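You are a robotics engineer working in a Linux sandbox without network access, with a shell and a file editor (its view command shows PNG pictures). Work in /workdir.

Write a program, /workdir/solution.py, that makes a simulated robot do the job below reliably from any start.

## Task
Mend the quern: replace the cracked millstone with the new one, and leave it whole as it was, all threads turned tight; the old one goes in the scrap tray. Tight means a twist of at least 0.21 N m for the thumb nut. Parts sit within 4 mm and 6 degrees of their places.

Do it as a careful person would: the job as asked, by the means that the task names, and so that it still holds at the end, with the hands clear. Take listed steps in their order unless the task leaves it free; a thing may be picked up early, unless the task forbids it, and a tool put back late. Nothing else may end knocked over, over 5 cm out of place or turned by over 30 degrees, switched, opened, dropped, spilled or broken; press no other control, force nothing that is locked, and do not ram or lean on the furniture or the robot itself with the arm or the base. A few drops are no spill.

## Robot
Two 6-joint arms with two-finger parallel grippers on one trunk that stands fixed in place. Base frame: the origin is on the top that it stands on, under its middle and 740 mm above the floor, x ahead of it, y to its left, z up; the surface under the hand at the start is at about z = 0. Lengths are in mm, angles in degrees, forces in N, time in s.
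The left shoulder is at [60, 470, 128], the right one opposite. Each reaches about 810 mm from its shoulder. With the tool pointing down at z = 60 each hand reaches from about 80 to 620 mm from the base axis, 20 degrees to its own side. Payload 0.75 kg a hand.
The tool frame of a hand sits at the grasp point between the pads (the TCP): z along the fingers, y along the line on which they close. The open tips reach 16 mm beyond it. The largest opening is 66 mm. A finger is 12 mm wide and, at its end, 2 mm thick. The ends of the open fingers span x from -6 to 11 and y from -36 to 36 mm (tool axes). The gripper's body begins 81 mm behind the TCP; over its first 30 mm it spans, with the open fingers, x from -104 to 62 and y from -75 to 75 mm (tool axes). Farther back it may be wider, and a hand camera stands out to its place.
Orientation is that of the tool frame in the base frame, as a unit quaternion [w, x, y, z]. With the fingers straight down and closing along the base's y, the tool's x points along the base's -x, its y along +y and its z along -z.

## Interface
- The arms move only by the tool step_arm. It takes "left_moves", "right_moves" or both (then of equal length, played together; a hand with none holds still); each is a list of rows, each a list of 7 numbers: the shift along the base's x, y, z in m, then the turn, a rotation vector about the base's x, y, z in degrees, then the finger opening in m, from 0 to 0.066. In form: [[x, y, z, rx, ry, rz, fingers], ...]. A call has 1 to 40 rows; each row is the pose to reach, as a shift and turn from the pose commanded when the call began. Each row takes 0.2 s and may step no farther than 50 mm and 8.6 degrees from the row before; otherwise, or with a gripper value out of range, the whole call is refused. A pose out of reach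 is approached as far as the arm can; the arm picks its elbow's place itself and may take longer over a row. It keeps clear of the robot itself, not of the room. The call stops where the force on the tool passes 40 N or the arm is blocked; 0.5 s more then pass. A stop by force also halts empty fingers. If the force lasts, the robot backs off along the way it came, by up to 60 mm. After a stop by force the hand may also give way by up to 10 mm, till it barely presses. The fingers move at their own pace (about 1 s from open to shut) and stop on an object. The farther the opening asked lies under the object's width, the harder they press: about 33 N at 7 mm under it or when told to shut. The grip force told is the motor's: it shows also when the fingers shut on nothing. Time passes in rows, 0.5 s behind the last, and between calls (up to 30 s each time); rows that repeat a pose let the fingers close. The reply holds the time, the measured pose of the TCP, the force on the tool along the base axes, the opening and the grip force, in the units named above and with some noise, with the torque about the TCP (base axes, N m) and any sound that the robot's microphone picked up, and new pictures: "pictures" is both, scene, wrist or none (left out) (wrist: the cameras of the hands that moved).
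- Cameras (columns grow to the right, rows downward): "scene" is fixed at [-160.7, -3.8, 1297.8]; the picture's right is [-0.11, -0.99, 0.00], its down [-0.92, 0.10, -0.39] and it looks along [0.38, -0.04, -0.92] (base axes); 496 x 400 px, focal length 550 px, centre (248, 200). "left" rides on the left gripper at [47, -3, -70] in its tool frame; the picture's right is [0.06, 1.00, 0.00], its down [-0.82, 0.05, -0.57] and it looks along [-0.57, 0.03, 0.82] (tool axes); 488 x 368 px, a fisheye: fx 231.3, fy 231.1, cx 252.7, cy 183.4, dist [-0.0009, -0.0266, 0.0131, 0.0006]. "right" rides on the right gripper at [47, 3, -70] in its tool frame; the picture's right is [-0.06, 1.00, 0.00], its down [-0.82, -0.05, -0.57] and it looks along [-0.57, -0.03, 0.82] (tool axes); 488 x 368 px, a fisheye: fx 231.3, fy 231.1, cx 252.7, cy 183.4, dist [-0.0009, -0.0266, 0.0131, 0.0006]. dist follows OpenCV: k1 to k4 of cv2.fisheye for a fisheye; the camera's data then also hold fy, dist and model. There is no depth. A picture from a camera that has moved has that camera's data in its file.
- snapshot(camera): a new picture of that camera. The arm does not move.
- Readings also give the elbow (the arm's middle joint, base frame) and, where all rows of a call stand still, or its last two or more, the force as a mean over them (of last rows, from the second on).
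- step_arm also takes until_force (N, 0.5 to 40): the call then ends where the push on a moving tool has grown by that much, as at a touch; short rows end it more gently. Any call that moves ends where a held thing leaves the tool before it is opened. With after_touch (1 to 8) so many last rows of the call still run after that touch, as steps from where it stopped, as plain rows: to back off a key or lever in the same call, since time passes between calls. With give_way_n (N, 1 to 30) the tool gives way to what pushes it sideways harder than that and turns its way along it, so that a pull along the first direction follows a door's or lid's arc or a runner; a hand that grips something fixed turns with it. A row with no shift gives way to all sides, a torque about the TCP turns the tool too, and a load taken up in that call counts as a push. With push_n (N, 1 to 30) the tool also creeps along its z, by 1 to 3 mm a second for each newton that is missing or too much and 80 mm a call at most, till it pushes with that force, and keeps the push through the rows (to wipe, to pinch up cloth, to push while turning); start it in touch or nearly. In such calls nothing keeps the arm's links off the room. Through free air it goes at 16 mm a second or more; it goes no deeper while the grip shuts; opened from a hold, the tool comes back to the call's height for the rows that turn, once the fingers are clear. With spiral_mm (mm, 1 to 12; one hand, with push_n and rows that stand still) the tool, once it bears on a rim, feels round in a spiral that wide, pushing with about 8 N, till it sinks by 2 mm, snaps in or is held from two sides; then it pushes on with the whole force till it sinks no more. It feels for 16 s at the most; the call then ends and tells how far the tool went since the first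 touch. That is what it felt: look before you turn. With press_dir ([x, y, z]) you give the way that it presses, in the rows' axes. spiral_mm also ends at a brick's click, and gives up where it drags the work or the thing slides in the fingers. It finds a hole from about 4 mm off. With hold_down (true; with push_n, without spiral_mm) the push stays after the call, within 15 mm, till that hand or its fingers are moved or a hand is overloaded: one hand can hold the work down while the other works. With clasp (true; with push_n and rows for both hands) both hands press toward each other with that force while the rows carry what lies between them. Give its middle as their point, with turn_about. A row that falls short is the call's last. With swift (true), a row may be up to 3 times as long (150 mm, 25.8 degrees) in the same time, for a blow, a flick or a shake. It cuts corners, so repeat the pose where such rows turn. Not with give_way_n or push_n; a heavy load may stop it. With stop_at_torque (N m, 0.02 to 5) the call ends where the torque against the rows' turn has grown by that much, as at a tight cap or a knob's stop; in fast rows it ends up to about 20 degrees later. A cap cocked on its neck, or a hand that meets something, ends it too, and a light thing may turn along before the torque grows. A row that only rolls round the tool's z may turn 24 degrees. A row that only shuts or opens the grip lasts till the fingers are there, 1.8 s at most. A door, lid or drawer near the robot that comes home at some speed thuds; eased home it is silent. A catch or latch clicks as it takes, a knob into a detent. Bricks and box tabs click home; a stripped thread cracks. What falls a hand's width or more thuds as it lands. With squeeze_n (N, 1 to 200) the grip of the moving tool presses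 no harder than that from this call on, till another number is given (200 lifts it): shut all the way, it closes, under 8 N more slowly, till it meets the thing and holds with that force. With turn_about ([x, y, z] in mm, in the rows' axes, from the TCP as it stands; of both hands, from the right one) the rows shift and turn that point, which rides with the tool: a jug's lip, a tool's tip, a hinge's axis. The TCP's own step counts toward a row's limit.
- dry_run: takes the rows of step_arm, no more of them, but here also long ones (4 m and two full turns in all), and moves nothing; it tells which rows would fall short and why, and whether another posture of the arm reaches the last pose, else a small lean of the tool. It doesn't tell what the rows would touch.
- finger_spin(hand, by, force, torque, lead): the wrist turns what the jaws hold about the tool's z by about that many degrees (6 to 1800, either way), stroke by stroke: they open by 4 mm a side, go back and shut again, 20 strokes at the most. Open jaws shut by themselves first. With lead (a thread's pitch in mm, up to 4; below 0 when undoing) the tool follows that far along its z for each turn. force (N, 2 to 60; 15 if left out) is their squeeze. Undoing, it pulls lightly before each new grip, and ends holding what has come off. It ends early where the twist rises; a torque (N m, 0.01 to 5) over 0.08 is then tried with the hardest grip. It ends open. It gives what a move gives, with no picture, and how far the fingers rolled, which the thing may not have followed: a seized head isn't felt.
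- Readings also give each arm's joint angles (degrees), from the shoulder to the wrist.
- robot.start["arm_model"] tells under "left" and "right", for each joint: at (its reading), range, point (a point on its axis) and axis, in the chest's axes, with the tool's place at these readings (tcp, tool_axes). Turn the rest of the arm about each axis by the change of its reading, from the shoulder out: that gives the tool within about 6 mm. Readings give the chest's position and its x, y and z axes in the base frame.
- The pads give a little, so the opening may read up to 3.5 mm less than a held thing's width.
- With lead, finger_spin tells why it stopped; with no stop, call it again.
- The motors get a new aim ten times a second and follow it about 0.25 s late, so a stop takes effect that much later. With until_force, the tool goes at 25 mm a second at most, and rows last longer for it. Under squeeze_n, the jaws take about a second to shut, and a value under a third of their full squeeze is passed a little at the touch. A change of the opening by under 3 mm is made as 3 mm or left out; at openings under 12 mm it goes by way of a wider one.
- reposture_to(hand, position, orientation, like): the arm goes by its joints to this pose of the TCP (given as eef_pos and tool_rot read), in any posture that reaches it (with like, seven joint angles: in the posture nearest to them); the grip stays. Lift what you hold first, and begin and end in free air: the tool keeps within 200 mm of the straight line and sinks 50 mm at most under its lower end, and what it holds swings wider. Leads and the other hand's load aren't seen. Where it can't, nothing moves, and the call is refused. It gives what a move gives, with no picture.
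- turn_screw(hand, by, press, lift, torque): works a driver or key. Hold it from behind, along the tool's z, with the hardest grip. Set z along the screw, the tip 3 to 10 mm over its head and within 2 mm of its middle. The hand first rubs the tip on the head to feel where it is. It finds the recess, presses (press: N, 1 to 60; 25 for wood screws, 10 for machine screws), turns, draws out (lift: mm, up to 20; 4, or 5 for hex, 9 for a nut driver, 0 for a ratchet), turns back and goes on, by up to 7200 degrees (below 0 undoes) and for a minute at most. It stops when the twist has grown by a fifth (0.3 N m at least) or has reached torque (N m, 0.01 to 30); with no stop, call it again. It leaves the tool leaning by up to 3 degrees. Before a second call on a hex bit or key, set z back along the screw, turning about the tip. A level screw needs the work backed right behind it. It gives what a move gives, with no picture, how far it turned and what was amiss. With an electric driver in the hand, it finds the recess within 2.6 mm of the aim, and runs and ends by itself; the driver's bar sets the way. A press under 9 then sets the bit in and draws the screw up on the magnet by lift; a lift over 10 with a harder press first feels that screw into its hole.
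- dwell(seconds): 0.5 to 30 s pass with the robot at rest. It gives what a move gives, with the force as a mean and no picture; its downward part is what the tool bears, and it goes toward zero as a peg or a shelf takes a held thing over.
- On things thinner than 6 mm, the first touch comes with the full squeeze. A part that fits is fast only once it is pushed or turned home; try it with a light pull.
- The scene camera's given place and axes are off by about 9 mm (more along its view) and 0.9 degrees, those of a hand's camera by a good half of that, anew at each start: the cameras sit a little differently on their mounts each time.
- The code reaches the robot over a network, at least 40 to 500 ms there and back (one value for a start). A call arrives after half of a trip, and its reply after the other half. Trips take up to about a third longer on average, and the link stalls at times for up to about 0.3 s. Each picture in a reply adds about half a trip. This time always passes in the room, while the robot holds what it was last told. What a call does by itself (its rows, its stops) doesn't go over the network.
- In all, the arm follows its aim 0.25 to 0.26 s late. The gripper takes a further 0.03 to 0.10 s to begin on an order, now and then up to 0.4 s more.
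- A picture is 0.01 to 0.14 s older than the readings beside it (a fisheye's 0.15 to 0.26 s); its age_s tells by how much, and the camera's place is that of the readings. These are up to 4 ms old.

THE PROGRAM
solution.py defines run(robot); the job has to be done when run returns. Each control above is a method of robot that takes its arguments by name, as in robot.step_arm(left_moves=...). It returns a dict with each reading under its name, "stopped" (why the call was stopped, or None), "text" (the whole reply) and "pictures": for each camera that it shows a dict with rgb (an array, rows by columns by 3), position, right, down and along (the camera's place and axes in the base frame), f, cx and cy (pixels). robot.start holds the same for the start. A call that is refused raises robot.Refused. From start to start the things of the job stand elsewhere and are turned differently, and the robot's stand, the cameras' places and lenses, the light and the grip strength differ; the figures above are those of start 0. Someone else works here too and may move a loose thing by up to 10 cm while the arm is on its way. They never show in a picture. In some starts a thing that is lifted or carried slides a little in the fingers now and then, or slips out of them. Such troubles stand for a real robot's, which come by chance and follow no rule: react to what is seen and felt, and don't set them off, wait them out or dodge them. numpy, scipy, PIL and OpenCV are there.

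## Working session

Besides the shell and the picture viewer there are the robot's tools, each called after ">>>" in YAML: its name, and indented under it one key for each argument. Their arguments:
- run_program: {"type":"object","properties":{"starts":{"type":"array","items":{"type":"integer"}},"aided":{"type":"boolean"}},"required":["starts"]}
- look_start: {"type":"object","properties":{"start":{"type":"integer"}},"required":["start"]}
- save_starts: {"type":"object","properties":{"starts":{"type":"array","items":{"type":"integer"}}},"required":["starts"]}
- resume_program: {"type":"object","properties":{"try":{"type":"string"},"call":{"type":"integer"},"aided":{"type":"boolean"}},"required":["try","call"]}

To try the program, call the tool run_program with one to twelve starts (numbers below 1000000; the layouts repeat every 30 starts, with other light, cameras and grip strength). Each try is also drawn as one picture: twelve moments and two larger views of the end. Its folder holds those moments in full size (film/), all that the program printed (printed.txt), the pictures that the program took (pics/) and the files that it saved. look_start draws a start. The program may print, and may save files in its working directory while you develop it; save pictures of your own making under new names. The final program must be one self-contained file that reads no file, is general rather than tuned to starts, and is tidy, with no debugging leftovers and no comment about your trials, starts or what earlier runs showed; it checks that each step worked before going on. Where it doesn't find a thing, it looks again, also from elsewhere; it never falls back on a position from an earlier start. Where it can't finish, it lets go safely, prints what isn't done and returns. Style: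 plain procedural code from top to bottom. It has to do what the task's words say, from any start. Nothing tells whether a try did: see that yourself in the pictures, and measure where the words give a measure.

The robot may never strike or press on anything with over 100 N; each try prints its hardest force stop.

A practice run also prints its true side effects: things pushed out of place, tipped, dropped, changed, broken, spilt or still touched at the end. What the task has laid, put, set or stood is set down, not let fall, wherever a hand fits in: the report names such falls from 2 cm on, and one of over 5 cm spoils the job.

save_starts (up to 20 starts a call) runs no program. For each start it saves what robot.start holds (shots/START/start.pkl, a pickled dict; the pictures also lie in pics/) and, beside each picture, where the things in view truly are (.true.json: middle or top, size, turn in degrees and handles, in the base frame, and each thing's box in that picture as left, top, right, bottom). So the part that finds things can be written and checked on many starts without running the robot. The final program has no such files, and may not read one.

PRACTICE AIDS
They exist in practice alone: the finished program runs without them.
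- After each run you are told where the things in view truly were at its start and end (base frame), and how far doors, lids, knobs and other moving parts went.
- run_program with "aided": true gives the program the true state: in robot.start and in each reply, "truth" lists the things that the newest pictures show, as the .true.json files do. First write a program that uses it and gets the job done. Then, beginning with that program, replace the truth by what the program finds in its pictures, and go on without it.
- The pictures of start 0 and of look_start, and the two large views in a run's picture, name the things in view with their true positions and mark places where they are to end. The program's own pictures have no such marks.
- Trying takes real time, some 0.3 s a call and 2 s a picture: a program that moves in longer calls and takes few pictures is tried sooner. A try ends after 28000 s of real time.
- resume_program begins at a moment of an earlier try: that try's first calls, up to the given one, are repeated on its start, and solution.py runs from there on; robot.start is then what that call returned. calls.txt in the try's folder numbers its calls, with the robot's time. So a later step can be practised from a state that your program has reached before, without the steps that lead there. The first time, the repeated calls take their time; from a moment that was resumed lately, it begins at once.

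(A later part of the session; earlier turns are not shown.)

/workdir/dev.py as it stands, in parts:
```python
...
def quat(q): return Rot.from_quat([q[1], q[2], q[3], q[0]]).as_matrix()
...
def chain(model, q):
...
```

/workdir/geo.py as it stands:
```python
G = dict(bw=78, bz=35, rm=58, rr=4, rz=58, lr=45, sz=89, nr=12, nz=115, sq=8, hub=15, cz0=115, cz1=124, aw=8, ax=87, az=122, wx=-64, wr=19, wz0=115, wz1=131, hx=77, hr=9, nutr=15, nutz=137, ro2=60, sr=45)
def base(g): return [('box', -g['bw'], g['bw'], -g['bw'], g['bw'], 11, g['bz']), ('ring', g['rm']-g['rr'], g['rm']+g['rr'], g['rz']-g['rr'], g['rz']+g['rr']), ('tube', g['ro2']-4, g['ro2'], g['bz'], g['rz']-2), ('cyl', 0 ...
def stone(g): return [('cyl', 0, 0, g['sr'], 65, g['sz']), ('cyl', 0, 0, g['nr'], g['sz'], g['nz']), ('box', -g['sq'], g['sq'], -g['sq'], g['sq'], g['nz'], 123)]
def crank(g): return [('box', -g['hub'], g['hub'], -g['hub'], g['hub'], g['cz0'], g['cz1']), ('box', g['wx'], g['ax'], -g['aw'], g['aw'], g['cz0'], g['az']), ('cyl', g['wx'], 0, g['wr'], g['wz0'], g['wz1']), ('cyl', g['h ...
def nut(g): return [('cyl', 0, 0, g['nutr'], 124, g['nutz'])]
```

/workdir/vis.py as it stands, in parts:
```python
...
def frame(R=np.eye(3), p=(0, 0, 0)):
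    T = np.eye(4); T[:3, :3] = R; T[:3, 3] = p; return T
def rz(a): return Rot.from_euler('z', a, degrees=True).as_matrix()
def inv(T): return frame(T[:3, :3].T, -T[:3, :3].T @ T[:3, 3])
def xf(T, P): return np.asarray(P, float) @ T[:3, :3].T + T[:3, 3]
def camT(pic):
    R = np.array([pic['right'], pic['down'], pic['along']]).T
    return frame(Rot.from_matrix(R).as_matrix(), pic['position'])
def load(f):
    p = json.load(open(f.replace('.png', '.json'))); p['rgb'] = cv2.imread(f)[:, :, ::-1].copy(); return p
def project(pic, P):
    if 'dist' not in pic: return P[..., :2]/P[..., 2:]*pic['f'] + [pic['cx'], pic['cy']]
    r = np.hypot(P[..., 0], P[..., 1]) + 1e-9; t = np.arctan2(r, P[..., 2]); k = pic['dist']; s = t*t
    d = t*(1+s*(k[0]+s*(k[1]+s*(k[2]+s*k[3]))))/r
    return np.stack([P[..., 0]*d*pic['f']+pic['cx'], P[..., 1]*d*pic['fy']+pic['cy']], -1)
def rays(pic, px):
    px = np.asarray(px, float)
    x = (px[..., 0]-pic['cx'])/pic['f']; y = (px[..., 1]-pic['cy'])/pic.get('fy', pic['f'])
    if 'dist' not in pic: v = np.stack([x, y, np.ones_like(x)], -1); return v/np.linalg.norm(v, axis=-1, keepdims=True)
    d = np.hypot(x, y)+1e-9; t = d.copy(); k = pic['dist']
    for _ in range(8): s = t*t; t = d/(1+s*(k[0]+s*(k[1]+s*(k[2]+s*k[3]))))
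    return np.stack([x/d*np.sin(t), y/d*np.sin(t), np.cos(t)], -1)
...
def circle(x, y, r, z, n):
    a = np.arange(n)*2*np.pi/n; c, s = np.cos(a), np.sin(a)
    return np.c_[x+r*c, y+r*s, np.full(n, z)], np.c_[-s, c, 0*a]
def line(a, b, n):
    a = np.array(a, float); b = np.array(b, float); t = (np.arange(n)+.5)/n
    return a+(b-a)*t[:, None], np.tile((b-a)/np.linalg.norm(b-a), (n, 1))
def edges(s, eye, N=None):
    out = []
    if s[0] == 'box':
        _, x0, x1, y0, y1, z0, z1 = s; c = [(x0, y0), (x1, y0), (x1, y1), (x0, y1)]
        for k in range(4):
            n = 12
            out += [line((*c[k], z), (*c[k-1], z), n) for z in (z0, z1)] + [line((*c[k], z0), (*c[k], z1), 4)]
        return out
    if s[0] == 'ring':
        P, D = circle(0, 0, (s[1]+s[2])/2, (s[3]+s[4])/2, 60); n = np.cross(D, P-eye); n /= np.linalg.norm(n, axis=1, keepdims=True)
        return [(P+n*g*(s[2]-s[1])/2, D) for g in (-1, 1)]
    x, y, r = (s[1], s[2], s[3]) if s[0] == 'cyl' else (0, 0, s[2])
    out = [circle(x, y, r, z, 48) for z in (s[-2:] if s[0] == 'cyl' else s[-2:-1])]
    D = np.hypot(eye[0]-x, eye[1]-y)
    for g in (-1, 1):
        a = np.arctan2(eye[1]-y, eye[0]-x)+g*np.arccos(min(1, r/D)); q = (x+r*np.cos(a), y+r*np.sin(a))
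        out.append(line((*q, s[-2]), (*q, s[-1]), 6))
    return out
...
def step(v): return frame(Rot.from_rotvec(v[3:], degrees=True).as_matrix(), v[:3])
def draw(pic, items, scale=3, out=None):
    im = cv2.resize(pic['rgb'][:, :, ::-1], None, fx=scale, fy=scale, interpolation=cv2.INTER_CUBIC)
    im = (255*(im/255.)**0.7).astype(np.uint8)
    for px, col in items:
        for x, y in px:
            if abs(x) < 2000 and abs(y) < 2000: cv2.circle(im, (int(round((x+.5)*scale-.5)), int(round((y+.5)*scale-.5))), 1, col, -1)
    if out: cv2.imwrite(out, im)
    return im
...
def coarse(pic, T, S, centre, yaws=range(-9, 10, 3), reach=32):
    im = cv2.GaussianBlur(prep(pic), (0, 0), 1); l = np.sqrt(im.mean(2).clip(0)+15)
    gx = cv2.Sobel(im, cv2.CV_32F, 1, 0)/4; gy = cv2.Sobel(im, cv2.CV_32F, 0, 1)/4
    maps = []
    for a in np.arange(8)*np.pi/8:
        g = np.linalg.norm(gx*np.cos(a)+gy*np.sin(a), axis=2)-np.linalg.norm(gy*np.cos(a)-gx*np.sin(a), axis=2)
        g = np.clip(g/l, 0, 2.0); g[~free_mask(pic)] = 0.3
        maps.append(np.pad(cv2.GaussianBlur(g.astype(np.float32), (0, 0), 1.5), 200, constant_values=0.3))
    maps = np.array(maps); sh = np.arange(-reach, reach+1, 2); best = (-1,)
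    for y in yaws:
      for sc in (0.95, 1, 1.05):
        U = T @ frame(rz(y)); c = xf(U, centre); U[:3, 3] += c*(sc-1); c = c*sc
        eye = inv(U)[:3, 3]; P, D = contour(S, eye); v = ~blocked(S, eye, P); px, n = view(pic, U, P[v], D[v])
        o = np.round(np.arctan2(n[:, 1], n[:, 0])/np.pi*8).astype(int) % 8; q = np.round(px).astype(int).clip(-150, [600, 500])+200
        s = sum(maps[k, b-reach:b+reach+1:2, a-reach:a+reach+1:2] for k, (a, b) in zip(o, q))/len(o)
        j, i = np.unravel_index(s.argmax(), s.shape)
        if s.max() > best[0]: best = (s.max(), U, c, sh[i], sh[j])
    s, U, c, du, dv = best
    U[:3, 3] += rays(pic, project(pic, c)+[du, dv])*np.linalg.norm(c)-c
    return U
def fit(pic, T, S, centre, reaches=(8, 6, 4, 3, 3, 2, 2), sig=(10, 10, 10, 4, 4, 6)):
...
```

>>> run_program:
  starts: [0,3]
  aided: true

```text
start 0: the program ran to its end; ended at 164 s after 50 calls; force stops 0; side effects: none; picture: runs/009_start0/film.png
truly, at the start (base frame, mm): quern base middle [317.0, -12.0, 75.0], turned -48.0 degrees; millstone middle [303.0, 202.0, 40.0], turned 93.0 degrees; quern crank middle [312.0, -6.0, 140.0], turned -48.0 degrees; thumb nut middle [311.0, -5.0, 130.0], turned -48.0 degrees; cracked millstone middle [311.0, -5.0, 94.0], turned -48.0 degrees; scrap top [244.0, -213.0, 15.0], turned -88.0 degrees; scrap tray middle [244.0, -213.0, 22.0], turned -88.0 degrees; quern board middle [308.0, -18.0, 6.0], turned -88.0 degrees; quern leaflet middle [645.0, -22.0, 133.0], turned -77.0 degrees
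truly, at the end (base frame, mm): quern base middle [317.0, -12.0, 75.0], turned -48.0 degrees; millstone middle [303.0, 202.0, 40.0], turned 93.0 degrees; quern crank middle [312.0, -6.0, 140.0], turned -48.0 degrees; thumb nut middle [311.0, -5.0, 130.0], turned -48.0 degrees; cracked millstone middle [311.0, -5.0, 94.0], turned -48.0 degrees; scrap top [244.0, -213.0, 15.0], turned -88.0 degrees; quern board middle [308.0, -18.0, 6.0], turned -88.0 degrees; scrap tray middle [244.0, -213.0, 22.0], turned -88.0 degrees; quern leaflet middle [645.0, -22.0, 133.0], turned -77.0 degrees

start 3: the program ran to its end; ended at 172 s after 50 calls; force stops 0; side effects: none; picture: runs/009_start3/film.png
truly, at the start (base frame, mm): quern base middle [300.0, 34.0, 75.0], turned -96.0 degrees; millstone middle [317.0, 202.0, 40.0], turned 141.0 degrees; quern crank middle [300.0, 41.0, 140.0], turned -96.0 degrees; thumb nut middle [301.0, 43.0, 130.0], turned -96.0 degrees; cracked millstone middle [301.0, 43.0, 94.0], turned -96.0 degrees; scrap top [250.0, -147.0, 15.0], turned -94.0 degrees; scrap tray middle [250.0, -147.0, 22.0], turned -94.0 degrees; quern board middle [334.0, 41.0, 6.0], turned -94.0 degrees; quern leaflet middle [651.0, -42.0, 133.0], turned -92.0 degrees
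truly, at the end (base frame, mm): quern base middle [300.0, 34.0, 75.0], turned -96.0 degrees; millstone middle [317.0, 202.0, 40.0], turned 141.0 degrees; quern crank middle [300.0, 41.0, 140.0], turned -96.0 degrees; thumb nut middle [301.0, 43.0, 130.0], turned -96.0 degrees; cracked millstone middle [301.0, 43.0, 94.0], turned -96.0 degrees; scrap top [250.0, -147.0, 15.0], turned -94.0 degrees; quern board middle [334.0, 41.0, 6.0], turned -94.0 degrees; scrap tray middle [250.0, -147.0, 22.0], turned -94.0 degrees; quern leaflet middle [651.0, -42.0, 133.0], turned -92.0 degrees
 right t 165.9 cmd [180.  -30.3 162.8] err [ 0.5 -8.5  0.5] [ 0.1 -0.4  1.4] F [-0.9, -3.6, -0.4] T [0.02, -0.07, -0.01] w 66.0 0.0 
    # right hand out of reach, approached as far as the arm can: row 7 (row 7: the arm would meet the robot's body; short by 4.0 mm and 2.0 degrees)
```

```bash
cd /workdir; python3 - <<'EOF'
s=open('vis.py').read()
s=s.replace("""            n = 12
            out += [line((*c[k], z), (*c[k-1], z), n) for z in (z0, z1)] + [line((*c[k], z0), (*c[k], z1), 4)]""","""            n = 3+int(round(np.hypot(c[k][0]-c[k-1][0], c[k][1]-c[k-1][1])/20)*5)
            out += [line((*c[k], z), (*c[k-1], z), n) for z in (z0, z1)] + [line((*c[k], z0), (*c[k], z1), 2 if z1-z0 < 15 else 5)]""")
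s=s.replace("out = [circle(x, y, r, z, 48) for z","out = [circle(x, y, r, z, 48 if r > 25 else 24) for z")
s=s.replace("best = (-1,)","best = []").replace("        if s.max() > best[0]: best = (s.max(), U, c, sh[i], sh[j])\n    s, U, c, du, dv = best\n    U[:3, 3] += rays(pic, project(pic, c)+[du, dv])*np.linalg.norm(c)-c\n    return U","""        U[:3, 3] += rays(pic, project(pic, c)+[sh[i], sh[j]])*np.linalg.norm(c)-c
        best.append((s.max(), U))
    best.sort(key=lambda b: -b[0])
    return max((fit(pic, U, S, centre) for _, U in best[:5]), key=lambda f: f[1]['good'])""")
open('vis.py','w').write(s)
EOF
cat >> geo.py <<'EOF'
G.update({'bz': 37.1, 'rm': 60.5, 'rr': 4.39, 'rz': 60.35, 'lr': 45.94, 'sz': 88.07, 'hub': 14.86, 'aw': 7.76, 'ax': 84.27, 'wx': -63.26, 'wr': 18.47, 'wz0': 115.2, 'wz1': 129.01, 'hx': 74.33, 'hr': 9.38, 'nutr': 14.79, 'nutz': 136.21, 'ro2': 63.29})
EOF
cat > fitall.py <<'EOF'
from vis import *; import geo, sys
np.set_printoptions(precision=1,suppress=True)
g=dict(geo.G); S=geo.base(g)+geo.stone(g)+geo.crank(g)+geo.nut(g); ctr=np.array([0,0,90.])
log=pickle.load(open(sys.argv[1]+'/log.pkl','rb')); T0={t['name']:t for t in log[0][1]['truth']}
c=T0['thumb nut']['centre']; Q=frame(rz(T0['quern base']['yaw']),[c[0],c[1],0]); out=[]
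for tag,r,cmd in log[1:]:
    for h,pic in r['pictures'].items():
        T,i=coarse(pic,inv(camT(pic))@Q,S,ctr,yaws=range(-12,13,3)); E=camT(pic)@T@inv(Q)
        print(len(out),h,round(i['good'],2),'shift',xf(E,c)-c,'rot',Rot.from_matrix(E[:3,:3]).as_rotvec(degrees=True),np.array(r[h+'_joint angles']))
        out.append(dict(h=h,pic=pic,T=T,good=i['good'],r=r,Q=Q))
pickle.dump((log[0][1]['arm_model'],out),open(sys.argv[1]+'/fits.pkl','wb'))
EOF
export OMP_NUM_THREADS=1; time (python3 fitall.py runs/009_start3 > v/o3.txt & python3 fitall.py runs/009_start0; wait)
```

```text
0 left 0.8 shift [-8.8 -6.  10.2] rot [-2.  -1.8 -2.2] [61.6 29.5  0.  53.   0.7 97.9 -0.1]
1 left 0.81 shift [ -7.2 -12.8   9.7] rot [-1.7 -2.4 -2.3] [62.6 30.1  0.  52.  -0.8 98.  60.1]
2 left 0.81 shift [ -1.  -14.5   9.8] rot [-1.2 -2.5 -2.3] [ 62.6  30.1   0.   52.   -0.5  98.7 119.9]
3 left 0.93 shift [  2.7 -12.1   9.8] rot [-0.8 -2.2 -2.3] [ 62.5  30.1   0.   52.2  -0.7  98.2 159.9]
4 left 0.77 shift [ -2.9 -14.6   9.8] rot [-1.4 -2.6 -2.2] [ 61.7  30.    0.   52.6   0.8  98.3 100.5]
5 left 0.84 shift [ -8.4 -10.    9.6] rot [-1.9 -2.1 -2.2] [ 61.5  30.5   0.   50.3   1.5 100.1  29.5]
6 left 0.79 shift [-5.7 -2.6  9.8] rot [-1.7 -1.5 -2.2] [ 61.5  30.8   0.   50.8   1.1  99.2 -40.6]
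7 left 0.79 shift [ 0.6 -1.9  9.3] rot [-1.2 -1.5 -2.1] [  61.7   30.8    0.    51.8    0.8   98.5 -100.2]
8 left 0.89 shift [ 4.2 -7.4  9.2] rot [-0.9 -1.9 -2.1] [  61.7   30.7    0.    51.6    1.4   99.2 -160.2]
9 left 0.77 shift [-1.9 -1.7 10. ] rot [-1.4 -1.4 -2.2] [ 62.9  30.6   0.   49.2  -2.5 101.1 -80.4]
10 left 0.79 shift [-9.2 -6.5 10. ] rot [-1.9 -1.7 -2.3] [63.  30.7  0.  50.4 -1.6 99.7  0.3]
11 left 0.78 shift [-8.1 -3.3  8.7] rot [-1.4 -2.5 -2.4] [62.3 23.5  0.  66.9  0.1 70.9  0.7]
12 left 0.76 shift [-8.3 -1.5  8.4] rot [-1.4 -3.1 -2.3] [62.  13.   0.  85.1  0.4 46.8 -0.4]
13 left 0.82 shift [-7.3 -8.2 13. ] rot [-0.9 -3.5 -2.2] [62.8 12.9  0.  84.2 -3.2 49.  72.6]
14 left 0.88 shift [ 1.6 -5.9 15. ] rot [-0.3 -3.5 -2.1] [ 63.   13.3   0.   83.5  -3.2  49.3 162.8]
15 left 0.79 shift [-7.2 -7.2 12.3] rot [-1.1 -3.6 -2.2] [62.1 13.9  0.  83.6  1.4 49.1 59.3]
16 left 0.74 shift [-2.4  3.1  7.8] rot [-1.  -2.6 -2.1] [ 61.6  14.1   0.   83.    1.7  50.  -71.8]
17 left 0.85 shift [-6.2 -4.2  9.1] rot [-1.3 -2.4 -2.3] [62.7 24.4  0.  55.6 -1.5 80.9  0.2]
18 left 0.76 shift [-9.6 -8.4 11.8] rot [-2. -2. -2.] [62.2 17.5  0.  63.3 -0.1 99.8  0.1]
19 left 0.82 shift [-13.5  -7.7  14. ] rot [-1.9 -2.6 -2.4] [62.1 -1.2  0.  96.7  0.  74.8  0.1]
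20 left 0.72 shift [-18.   -4.3  14.3] rot [-1.8 -3.2 -2.9] [ 62.1  -9.6   0.  123.4   0.3  35.8  -0.2]
21 left 0.73 shift [-11.6   2.7   7.5] rot [-1.6 -2.5 -2.1] [ 48.6   1.2   0.  103.8   6.9  55.8 -46.6]
22 left 0.71 shift [-16.1 -14.   16.2] rot [-2.  -2.8 -2.8] [ 75.1   2.3   0.  102.4  -6.6  57.2  45.6]
23 left 0.76 shift [-9.1 -7.1 10.8] rot [-2.  -1.9 -2.1] [62.2 25.8  0.  55.1  0.9 99.4  0.1]
24 right 0.75 shift [-0.6 -5.3  5.4] rot [ 1.4  1.8 -7.7] [61.2 27.2  0.  57.4  0.4 95.5  0. ]
25 right 0.74 shift [ 1.8 -5.1  5.5] rot [ 1.9  2.  -7.4] [ 61.6  28.    0.   55.2   0.5  97.6 -60.1]
26 right 0.83 shift [ 3.1 -3.1  5.3] rot [ 1.9  2.5 -7.6] [  61.5   28.     0.    56.1    0.9   96.7 -120.4]
27 right 0.89 shift [ 2.2 -0.8  5.6] rot [ 1.5  2.7 -7.3] [  61.1   28.     0.    55.8    1.1   97.2 -160.3]
28 right 0.84 shift [ 2.8 -2.8  5.8] rot [ 2.1  2.1 -7.5] [  62.2   27.9    0.    55.1   -1.7   97.6 -100.3]
29 right 0.75 shift [ 0.5 -5.7  5.4] rot [ 2.   1.7 -7.5] [ 62.3  28.    0.   54.9  -1.6  97.8 -29.5]
30 right 0.72 shift [-2.7 -4.3  5.1] rot [ 1.1  1.8 -7.6] [62.3 28.   0.  55.8 -0.9 97.1 40.1]
31 right 0.73 shift [-2.2 -1.2  4.6] rot [ 1.2  2.2 -7.7] [ 62.1  28.    0.   55.4  -1.2  97.7 100.3]
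32 right 0.85 shift [0.1 0.7 5.1] rot [ 1.3  2.4 -7.5] [ 62.   28.    0.   55.6  -1.4  97.2 160.3]
33 right 0.76 shift [-2.8 -2.1  5.7] rot [ 0.9  2.1 -7.6] [61.1 28.   0.  54.6  1.6 98.4 80.3]
34 right 0.75 shift [-1.2 -5.7  5.3] rot [ 1.4  1.8 -7.7] [61.1 28.2  0.  54.9  1.4 97.6 -0.5]
35 right 0.73 shift [-6.1 -1.9  4.7] rot [ 2.5  3.8 -7.7] [61.5 22.   0.  69.   0.  70.8 -0.3]
36 right 0.75 shift [-6.7 -1.4  3.8] rot [ 3.6  5.3 -7.3] [61.7 11.1  0.  88.2 -0.6 45.5  0.4]
37 right 0.77 shift [-4.6 -1.   4.9] rot [ 3.6  5.7 -7. ] [ 61.   11.    0.   86.5   3.5  48.5 -73. ]
38 right 0.91 shift [-4.4  2.8  8. ] rot [ 3.4  6.2 -6.6] [  60.7   11.9    0.    86.     2.8   48.3 -162.6]
39 right 0.8 shift [-4.  -1.2  4.5] rot [ 3.9  5.4 -7.1] [ 62.3  12.1   0.   86.2  -2.6  48.2 -58.1]
40 right 0.73 shift [-9.3  1.1  4.4] rot [ 3.   5.5 -7.4] [62.3 12.4  0.  85.4 -1.7 49.1 71.6]
41 right 0.81 shift [-10.2   0.3   5.4] rot [ 2.5  3.9 -7.3] [60.9 21.7  0.  59.7  1.6 79.2 -0.3]
42 right 0.71 shift [ 3.3 -8.1  5.3] rot [ 1.7  1.7 -7.6] [61.6 15.7  0.  66.1  0.1 98.9 -0.4]
43 right 0.76 shift [  9.8 -13.1   4.4] rot [ 2.4  2.9 -7.9] [61.9 -3.   0.  98.4 -0.2 74.9 -0.1]
44 right 0.66 shift [ 16.3 -15.7   1.7] rot [ 3.9  4.6 -7.6] [ 61.7 -11.1   0.  124.8   0.3  36.   -0.1]
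45 right 0.7 shift [  2.8 -21.6  -5.4] rot [ 2.4  3.9 -8.2] [ 75.4  -0.4   0.  106.1  -7.4  55.2  47.2]
46 right 0.59 shift [18.7 -2.6 11.7] rot [ 3.4  3.7 -8.2] [ 48.2   0.5   0.  104.7   6.8  56.4 -46.5]
47 right 0.74 shift [ 0.2 -6.   5.9] rot [ 1.6  1.7 -7.6] [61.6 23.4  0.  58.9 -0.9 98.  -0.5]
real	0m21.774s
user	0m41.706s
sys	0m0.972s
```

```bash
cd /workdir; cat > errmodel.py <<'EOF'
from vis import *; from dev import chain, ik, quat, IDX; import sys
from scipy.optimize import least_squares
np.set_printoptions(precision=2,suppress=True,linewidth=200)
for run in ('runs/009_start0','runs/009_start3'):
  M,out=pickle.load(open(run+'/fits.pkl','rb'))
  for h in ('left','right'):
    V=[o for o in out if o['h']==h]; m=M[h]; Q=V[0]['Q']; prev=None
    for o in V:
        o['tool']=frame(quat(o['r'][h+'_tool_rot']),o['r'][h+'_eef_pos']); o['q']=ik(m,o['tool'][:3,3],o['tool'][:3,:3],o['r'][h+'_joint angles'])
        o['X']=inv(o['tool'])@camT(o['pic'])
    X=V[0]['X']; C=frame(p=[0,0,130])
    for name,use in (('mount only',[0,1,0,0]),('offsets+mount',[1,1,0,0]),('+sag',[1,1,1,0]),('+sag+base',[1,1,1,1])):
        def res(x,full=False):
            R=[]
            for o in V:
                q=o['q'].copy(); p,Rt,J=chain(m,q)
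                q[IDX]+=x[:6]*use[0]+use[2]*x[12:18]*J[2]/np.radians(1)/300
                p2,R2,_=chain(m,q); tool=frame(R2,p2)@inv(frame(Rt,p))@o['tool']
                E=inv(Q@C@step(np.r_[x[18:20]*.3,0,0,0,x[20]*.3]+use[3]*x[21:27]))@tool@step(x[6:12]*use[1])@X@o['T']@C
                R.append(np.r_[E[:3,3],Rot.from_matrix(E[:3,:3]).as_rotvec(degrees=True)*2])
            return np.array(R) if full else np.r_[np.ravel(R),x*0.03,x[18:21]]
        x=least_squares(res,np.zeros(27),max_nfev=8).x; R=res(x,True)
        print(run[-6:],h,name,'rms',np.sqrt((R**2).mean(0))/[1,1,1,2,2,2],'\n     off',x[:6],'mount',x[6:12],'sag',x[12:18], 'base',x[21:] if use[3] else '')
EOF
export OMP_NUM_THREADS=1; time python3 errmodel.py
```

```text
start0 left mount only rms [1.98 2.58 1.96 0.76 2.11 0.45] 
     off [0. 0. 0. 0. 0. 0.] mount [-5.41  5.46 10.35 -0.2   1.45 -3.23] sag [ 0. -0.  0.  0.  0. -0.] base 
start0 left offsets+mount rms [0.33 0.47 0.44 0.17 0.2  0.16] 
     off [-1.06  0.74 -0.56  1.15  2.05  1.05] mount [-5.65  4.1   5.03 -0.38  0.4  -1.09] sag [ 0. -0.  0.  0.  0.  0.] base 
start0 left +sag rms [0.36 0.44 0.28 0.19 0.19 0.16] 
     off [-1.06  1.02 -1.11  1.15  2.13  1.1 ] mount [-5.61  4.09  5.13 -0.38  0.38 -1.06] sag [ 0.    0.14 -0.42  1.02  0.34 -0.89] base 
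start0 left +sag+base rms [0.21 0.18 0.34 0.12 0.2  0.13] 
     off [-1.01 -1.26  0.08  1.1   1.73  1.35] mount [-5.57  4.02  7.53 -0.4   0.34 -1.05] sag [-0.   -0.12 -0.08  1.24 -0.21 -0.82] base [-1.9   0.26 10.09 -0.27 -1.41  0.99]
start0 right mount only rms [2.04 2.17 1.6  0.84 2.02 0.59] 
     off [0. 0. 0. 0. 0. 0.] mount [-3.45  1.86  4.88  0.62  0.4  -8.43] sag [ 0. -0.  0.  0.  0. -0.] base 
start0 right offsets+mount rms [0.26 0.26 0.33 0.18 0.15 0.17] 
     off [ 0.9   0.66 -0.12 -2.6  -0.4  -3.54] mount [-3.29  0.81  0.29 -0.28  0.27 -3.52] sag [ 0. -0.  0. -0. -0.  0.] base 
start0 right +sag rms [0.21 0.29 0.23 0.18 0.15 0.17] 
     off [ 0.9   0.57 -0.42 -2.6  -0.35 -3.57] mount [-3.3   0.79  0.73 -0.29  0.3  -3.51] sag [ 0.   -0.04 -0.24  0.93  0.06 -0.2 ] base 
start0 right +sag+base rms [0.18 0.22 0.24 0.15 0.14 0.17] 
     off [ 0.85 -0.05 -0.35 -2.51 -0.86 -3.54] mount [-3.27  0.79  3.07 -0.3   0.27 -3.6 ] sag [ 0.    0.05 -0.49  1.95 -0.03 -0.21] base [-0.22  0.95  3.16  0.84  0.44  0.2 ]
start3 left mount only rms [2.01 3.33 1.79 2.06 1.38 0.63] 
     off [0. 0. 0. 0. 0. 0.] mount [-6.04  4.21  2.92 -1.6  -0.05  3.92] sag [ 0.  0.  0.  0.  0. -0.] base 
start3 left offsets+mount rms [0.25 0.6  0.43 0.46 0.17 0.16] 
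     off [ 1.09  0.89 -0.89 -3.03 -0.16 -1.48] mount [-5.4   5.5   1.11 -0.52  0.27  0.89] sag [ 0.  0.  0. -0.  0.  0.] base 
start3 left +sag rms [0.23 0.62 0.26 0.45 0.16 0.15] 
     off [ 1.09  1.03 -1.48 -3.02 -0.01 -1.51] mount [-5.39  5.48  2.04 -0.53  0.24  0.87] sag [-0.    0.11 -0.41 -0.83 -0.01 -0.16] base 
start3 left +sag+base rms [0.28 0.38 0.35 0.32 0.17 0.16] 
     off [ 1.19 -2.9  -1.56 -3.25 -0.28 -1.2 ] mount [-5.23  5.5   2.53 -0.56  0.17  1.18] sag [ 0.    0.2  -0.58  3.2   0.14 -0.13] base [-0.58 -0.19 34.06  2.69 -3.38 -0.3 ]
start3 right mount only rms [4.31 2.49 2.68 1.03 3.09 0.49] 
     off [0. 0. 0. 0. 0. 0.] mount [2.75 1.84 5.75 0.51 1.33 0.31] sag [ 0. -0. -0.  0. -0.  0.] base 
start3 right offsets+mount rms [0.92 0.24 0.38 0.14 0.28 0.19] 
     off [-0.56  1.19 -0.5  -0.71  2.66 -0.41] mount [ 1.99  2.19 -5.14  0.4  -0.2   0.07] sag [ 0. -0. -0.  0. -0.  0.] base 
start3 right +sag rms [0.85 0.24 0.21 0.17 0.27 0.2 ] 
     off [-0.56  1.73 -1.11 -0.71  2.67 -0.34] mount [ 2.05  2.17 -6.83  0.38 -0.22 -0.01] sag [ 0.    0.21 -0.59  1.65  1.43 -1.33] base 
start3 right +sag+base rms [0.44 0.17 0.23 0.12 0.23 0.18] 
     off [-0.62  0.23  0.25 -0.52  1.79  0.05] mount [ 2.09  2.31 -0.15  0.39 -0.29 -0.2 ] sag [-0.    0.01 -0.34  0.48  0.27 -1.1 ] base [ 0.23 -0.25 -1.13  0.07  0.99 -1.01]
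real	0m41.945s
user	0m41.845s
sys	0m0.064s
```

```bash
cd /workdir; cat > t2.py <<'EOF'
from vis import *; from dev import quat
mounts={('0','left'):[-5.61,4.09,5.13,-0.38,0.38,0],('0','right'):[-3.3,0.79,0.73,-0.29,0.3,0],('3','left'):[-5.39,5.48,2.04,-0.53,0.24,0],('3','right'):[2.05,2.17,-6.83,0.38,-0.22,0]}
rows=[]
for (s,h),mt in mounts.items():
    M,out=pickle.load(open(f'runs/009_start{s}/fits.pkl','rb')); V=[o for o in out if o['h']==h]; o=V[0]
    X=step(np.array(mt))@inv(frame(quat(o['r'][h+'_tool_rot']),o['r'][h+'_eef_pos']))@camT(o['pic'])
    print(X[:3,3])
    pic=dict(o['pic']); pic['rgb']=np.percentile([v['pic']['rgb'] for v in V],70,axis=0).astype(np.uint8)
    P=np.array([[x,y,z] for x in(-6,0,6) for y in(-35,-33,33,35) for z in (16,)]+[[x,y,z] for x in (-6,6) for y in (-33,33) for z in (12,8,4,0,-10,-20)]+[[0,0,0],[0,0,16]])
    im=draw(pic,[(project(pic,xf(inv(X),P)),(0,255,0))],scale=5)
    rows.append(im[5*120:5*215,5*120:5*385])
cv2.imwrite('v/a.png',np.vstack(rows[:3]))
EOF
python3 t2.py
```

```text
[ 41.8   1.5 -65.1]
[ 43.8   2.5 -70.4]
[ 42.3   2.  -67.9]
[ 49.3   4.6 -77.6]
```

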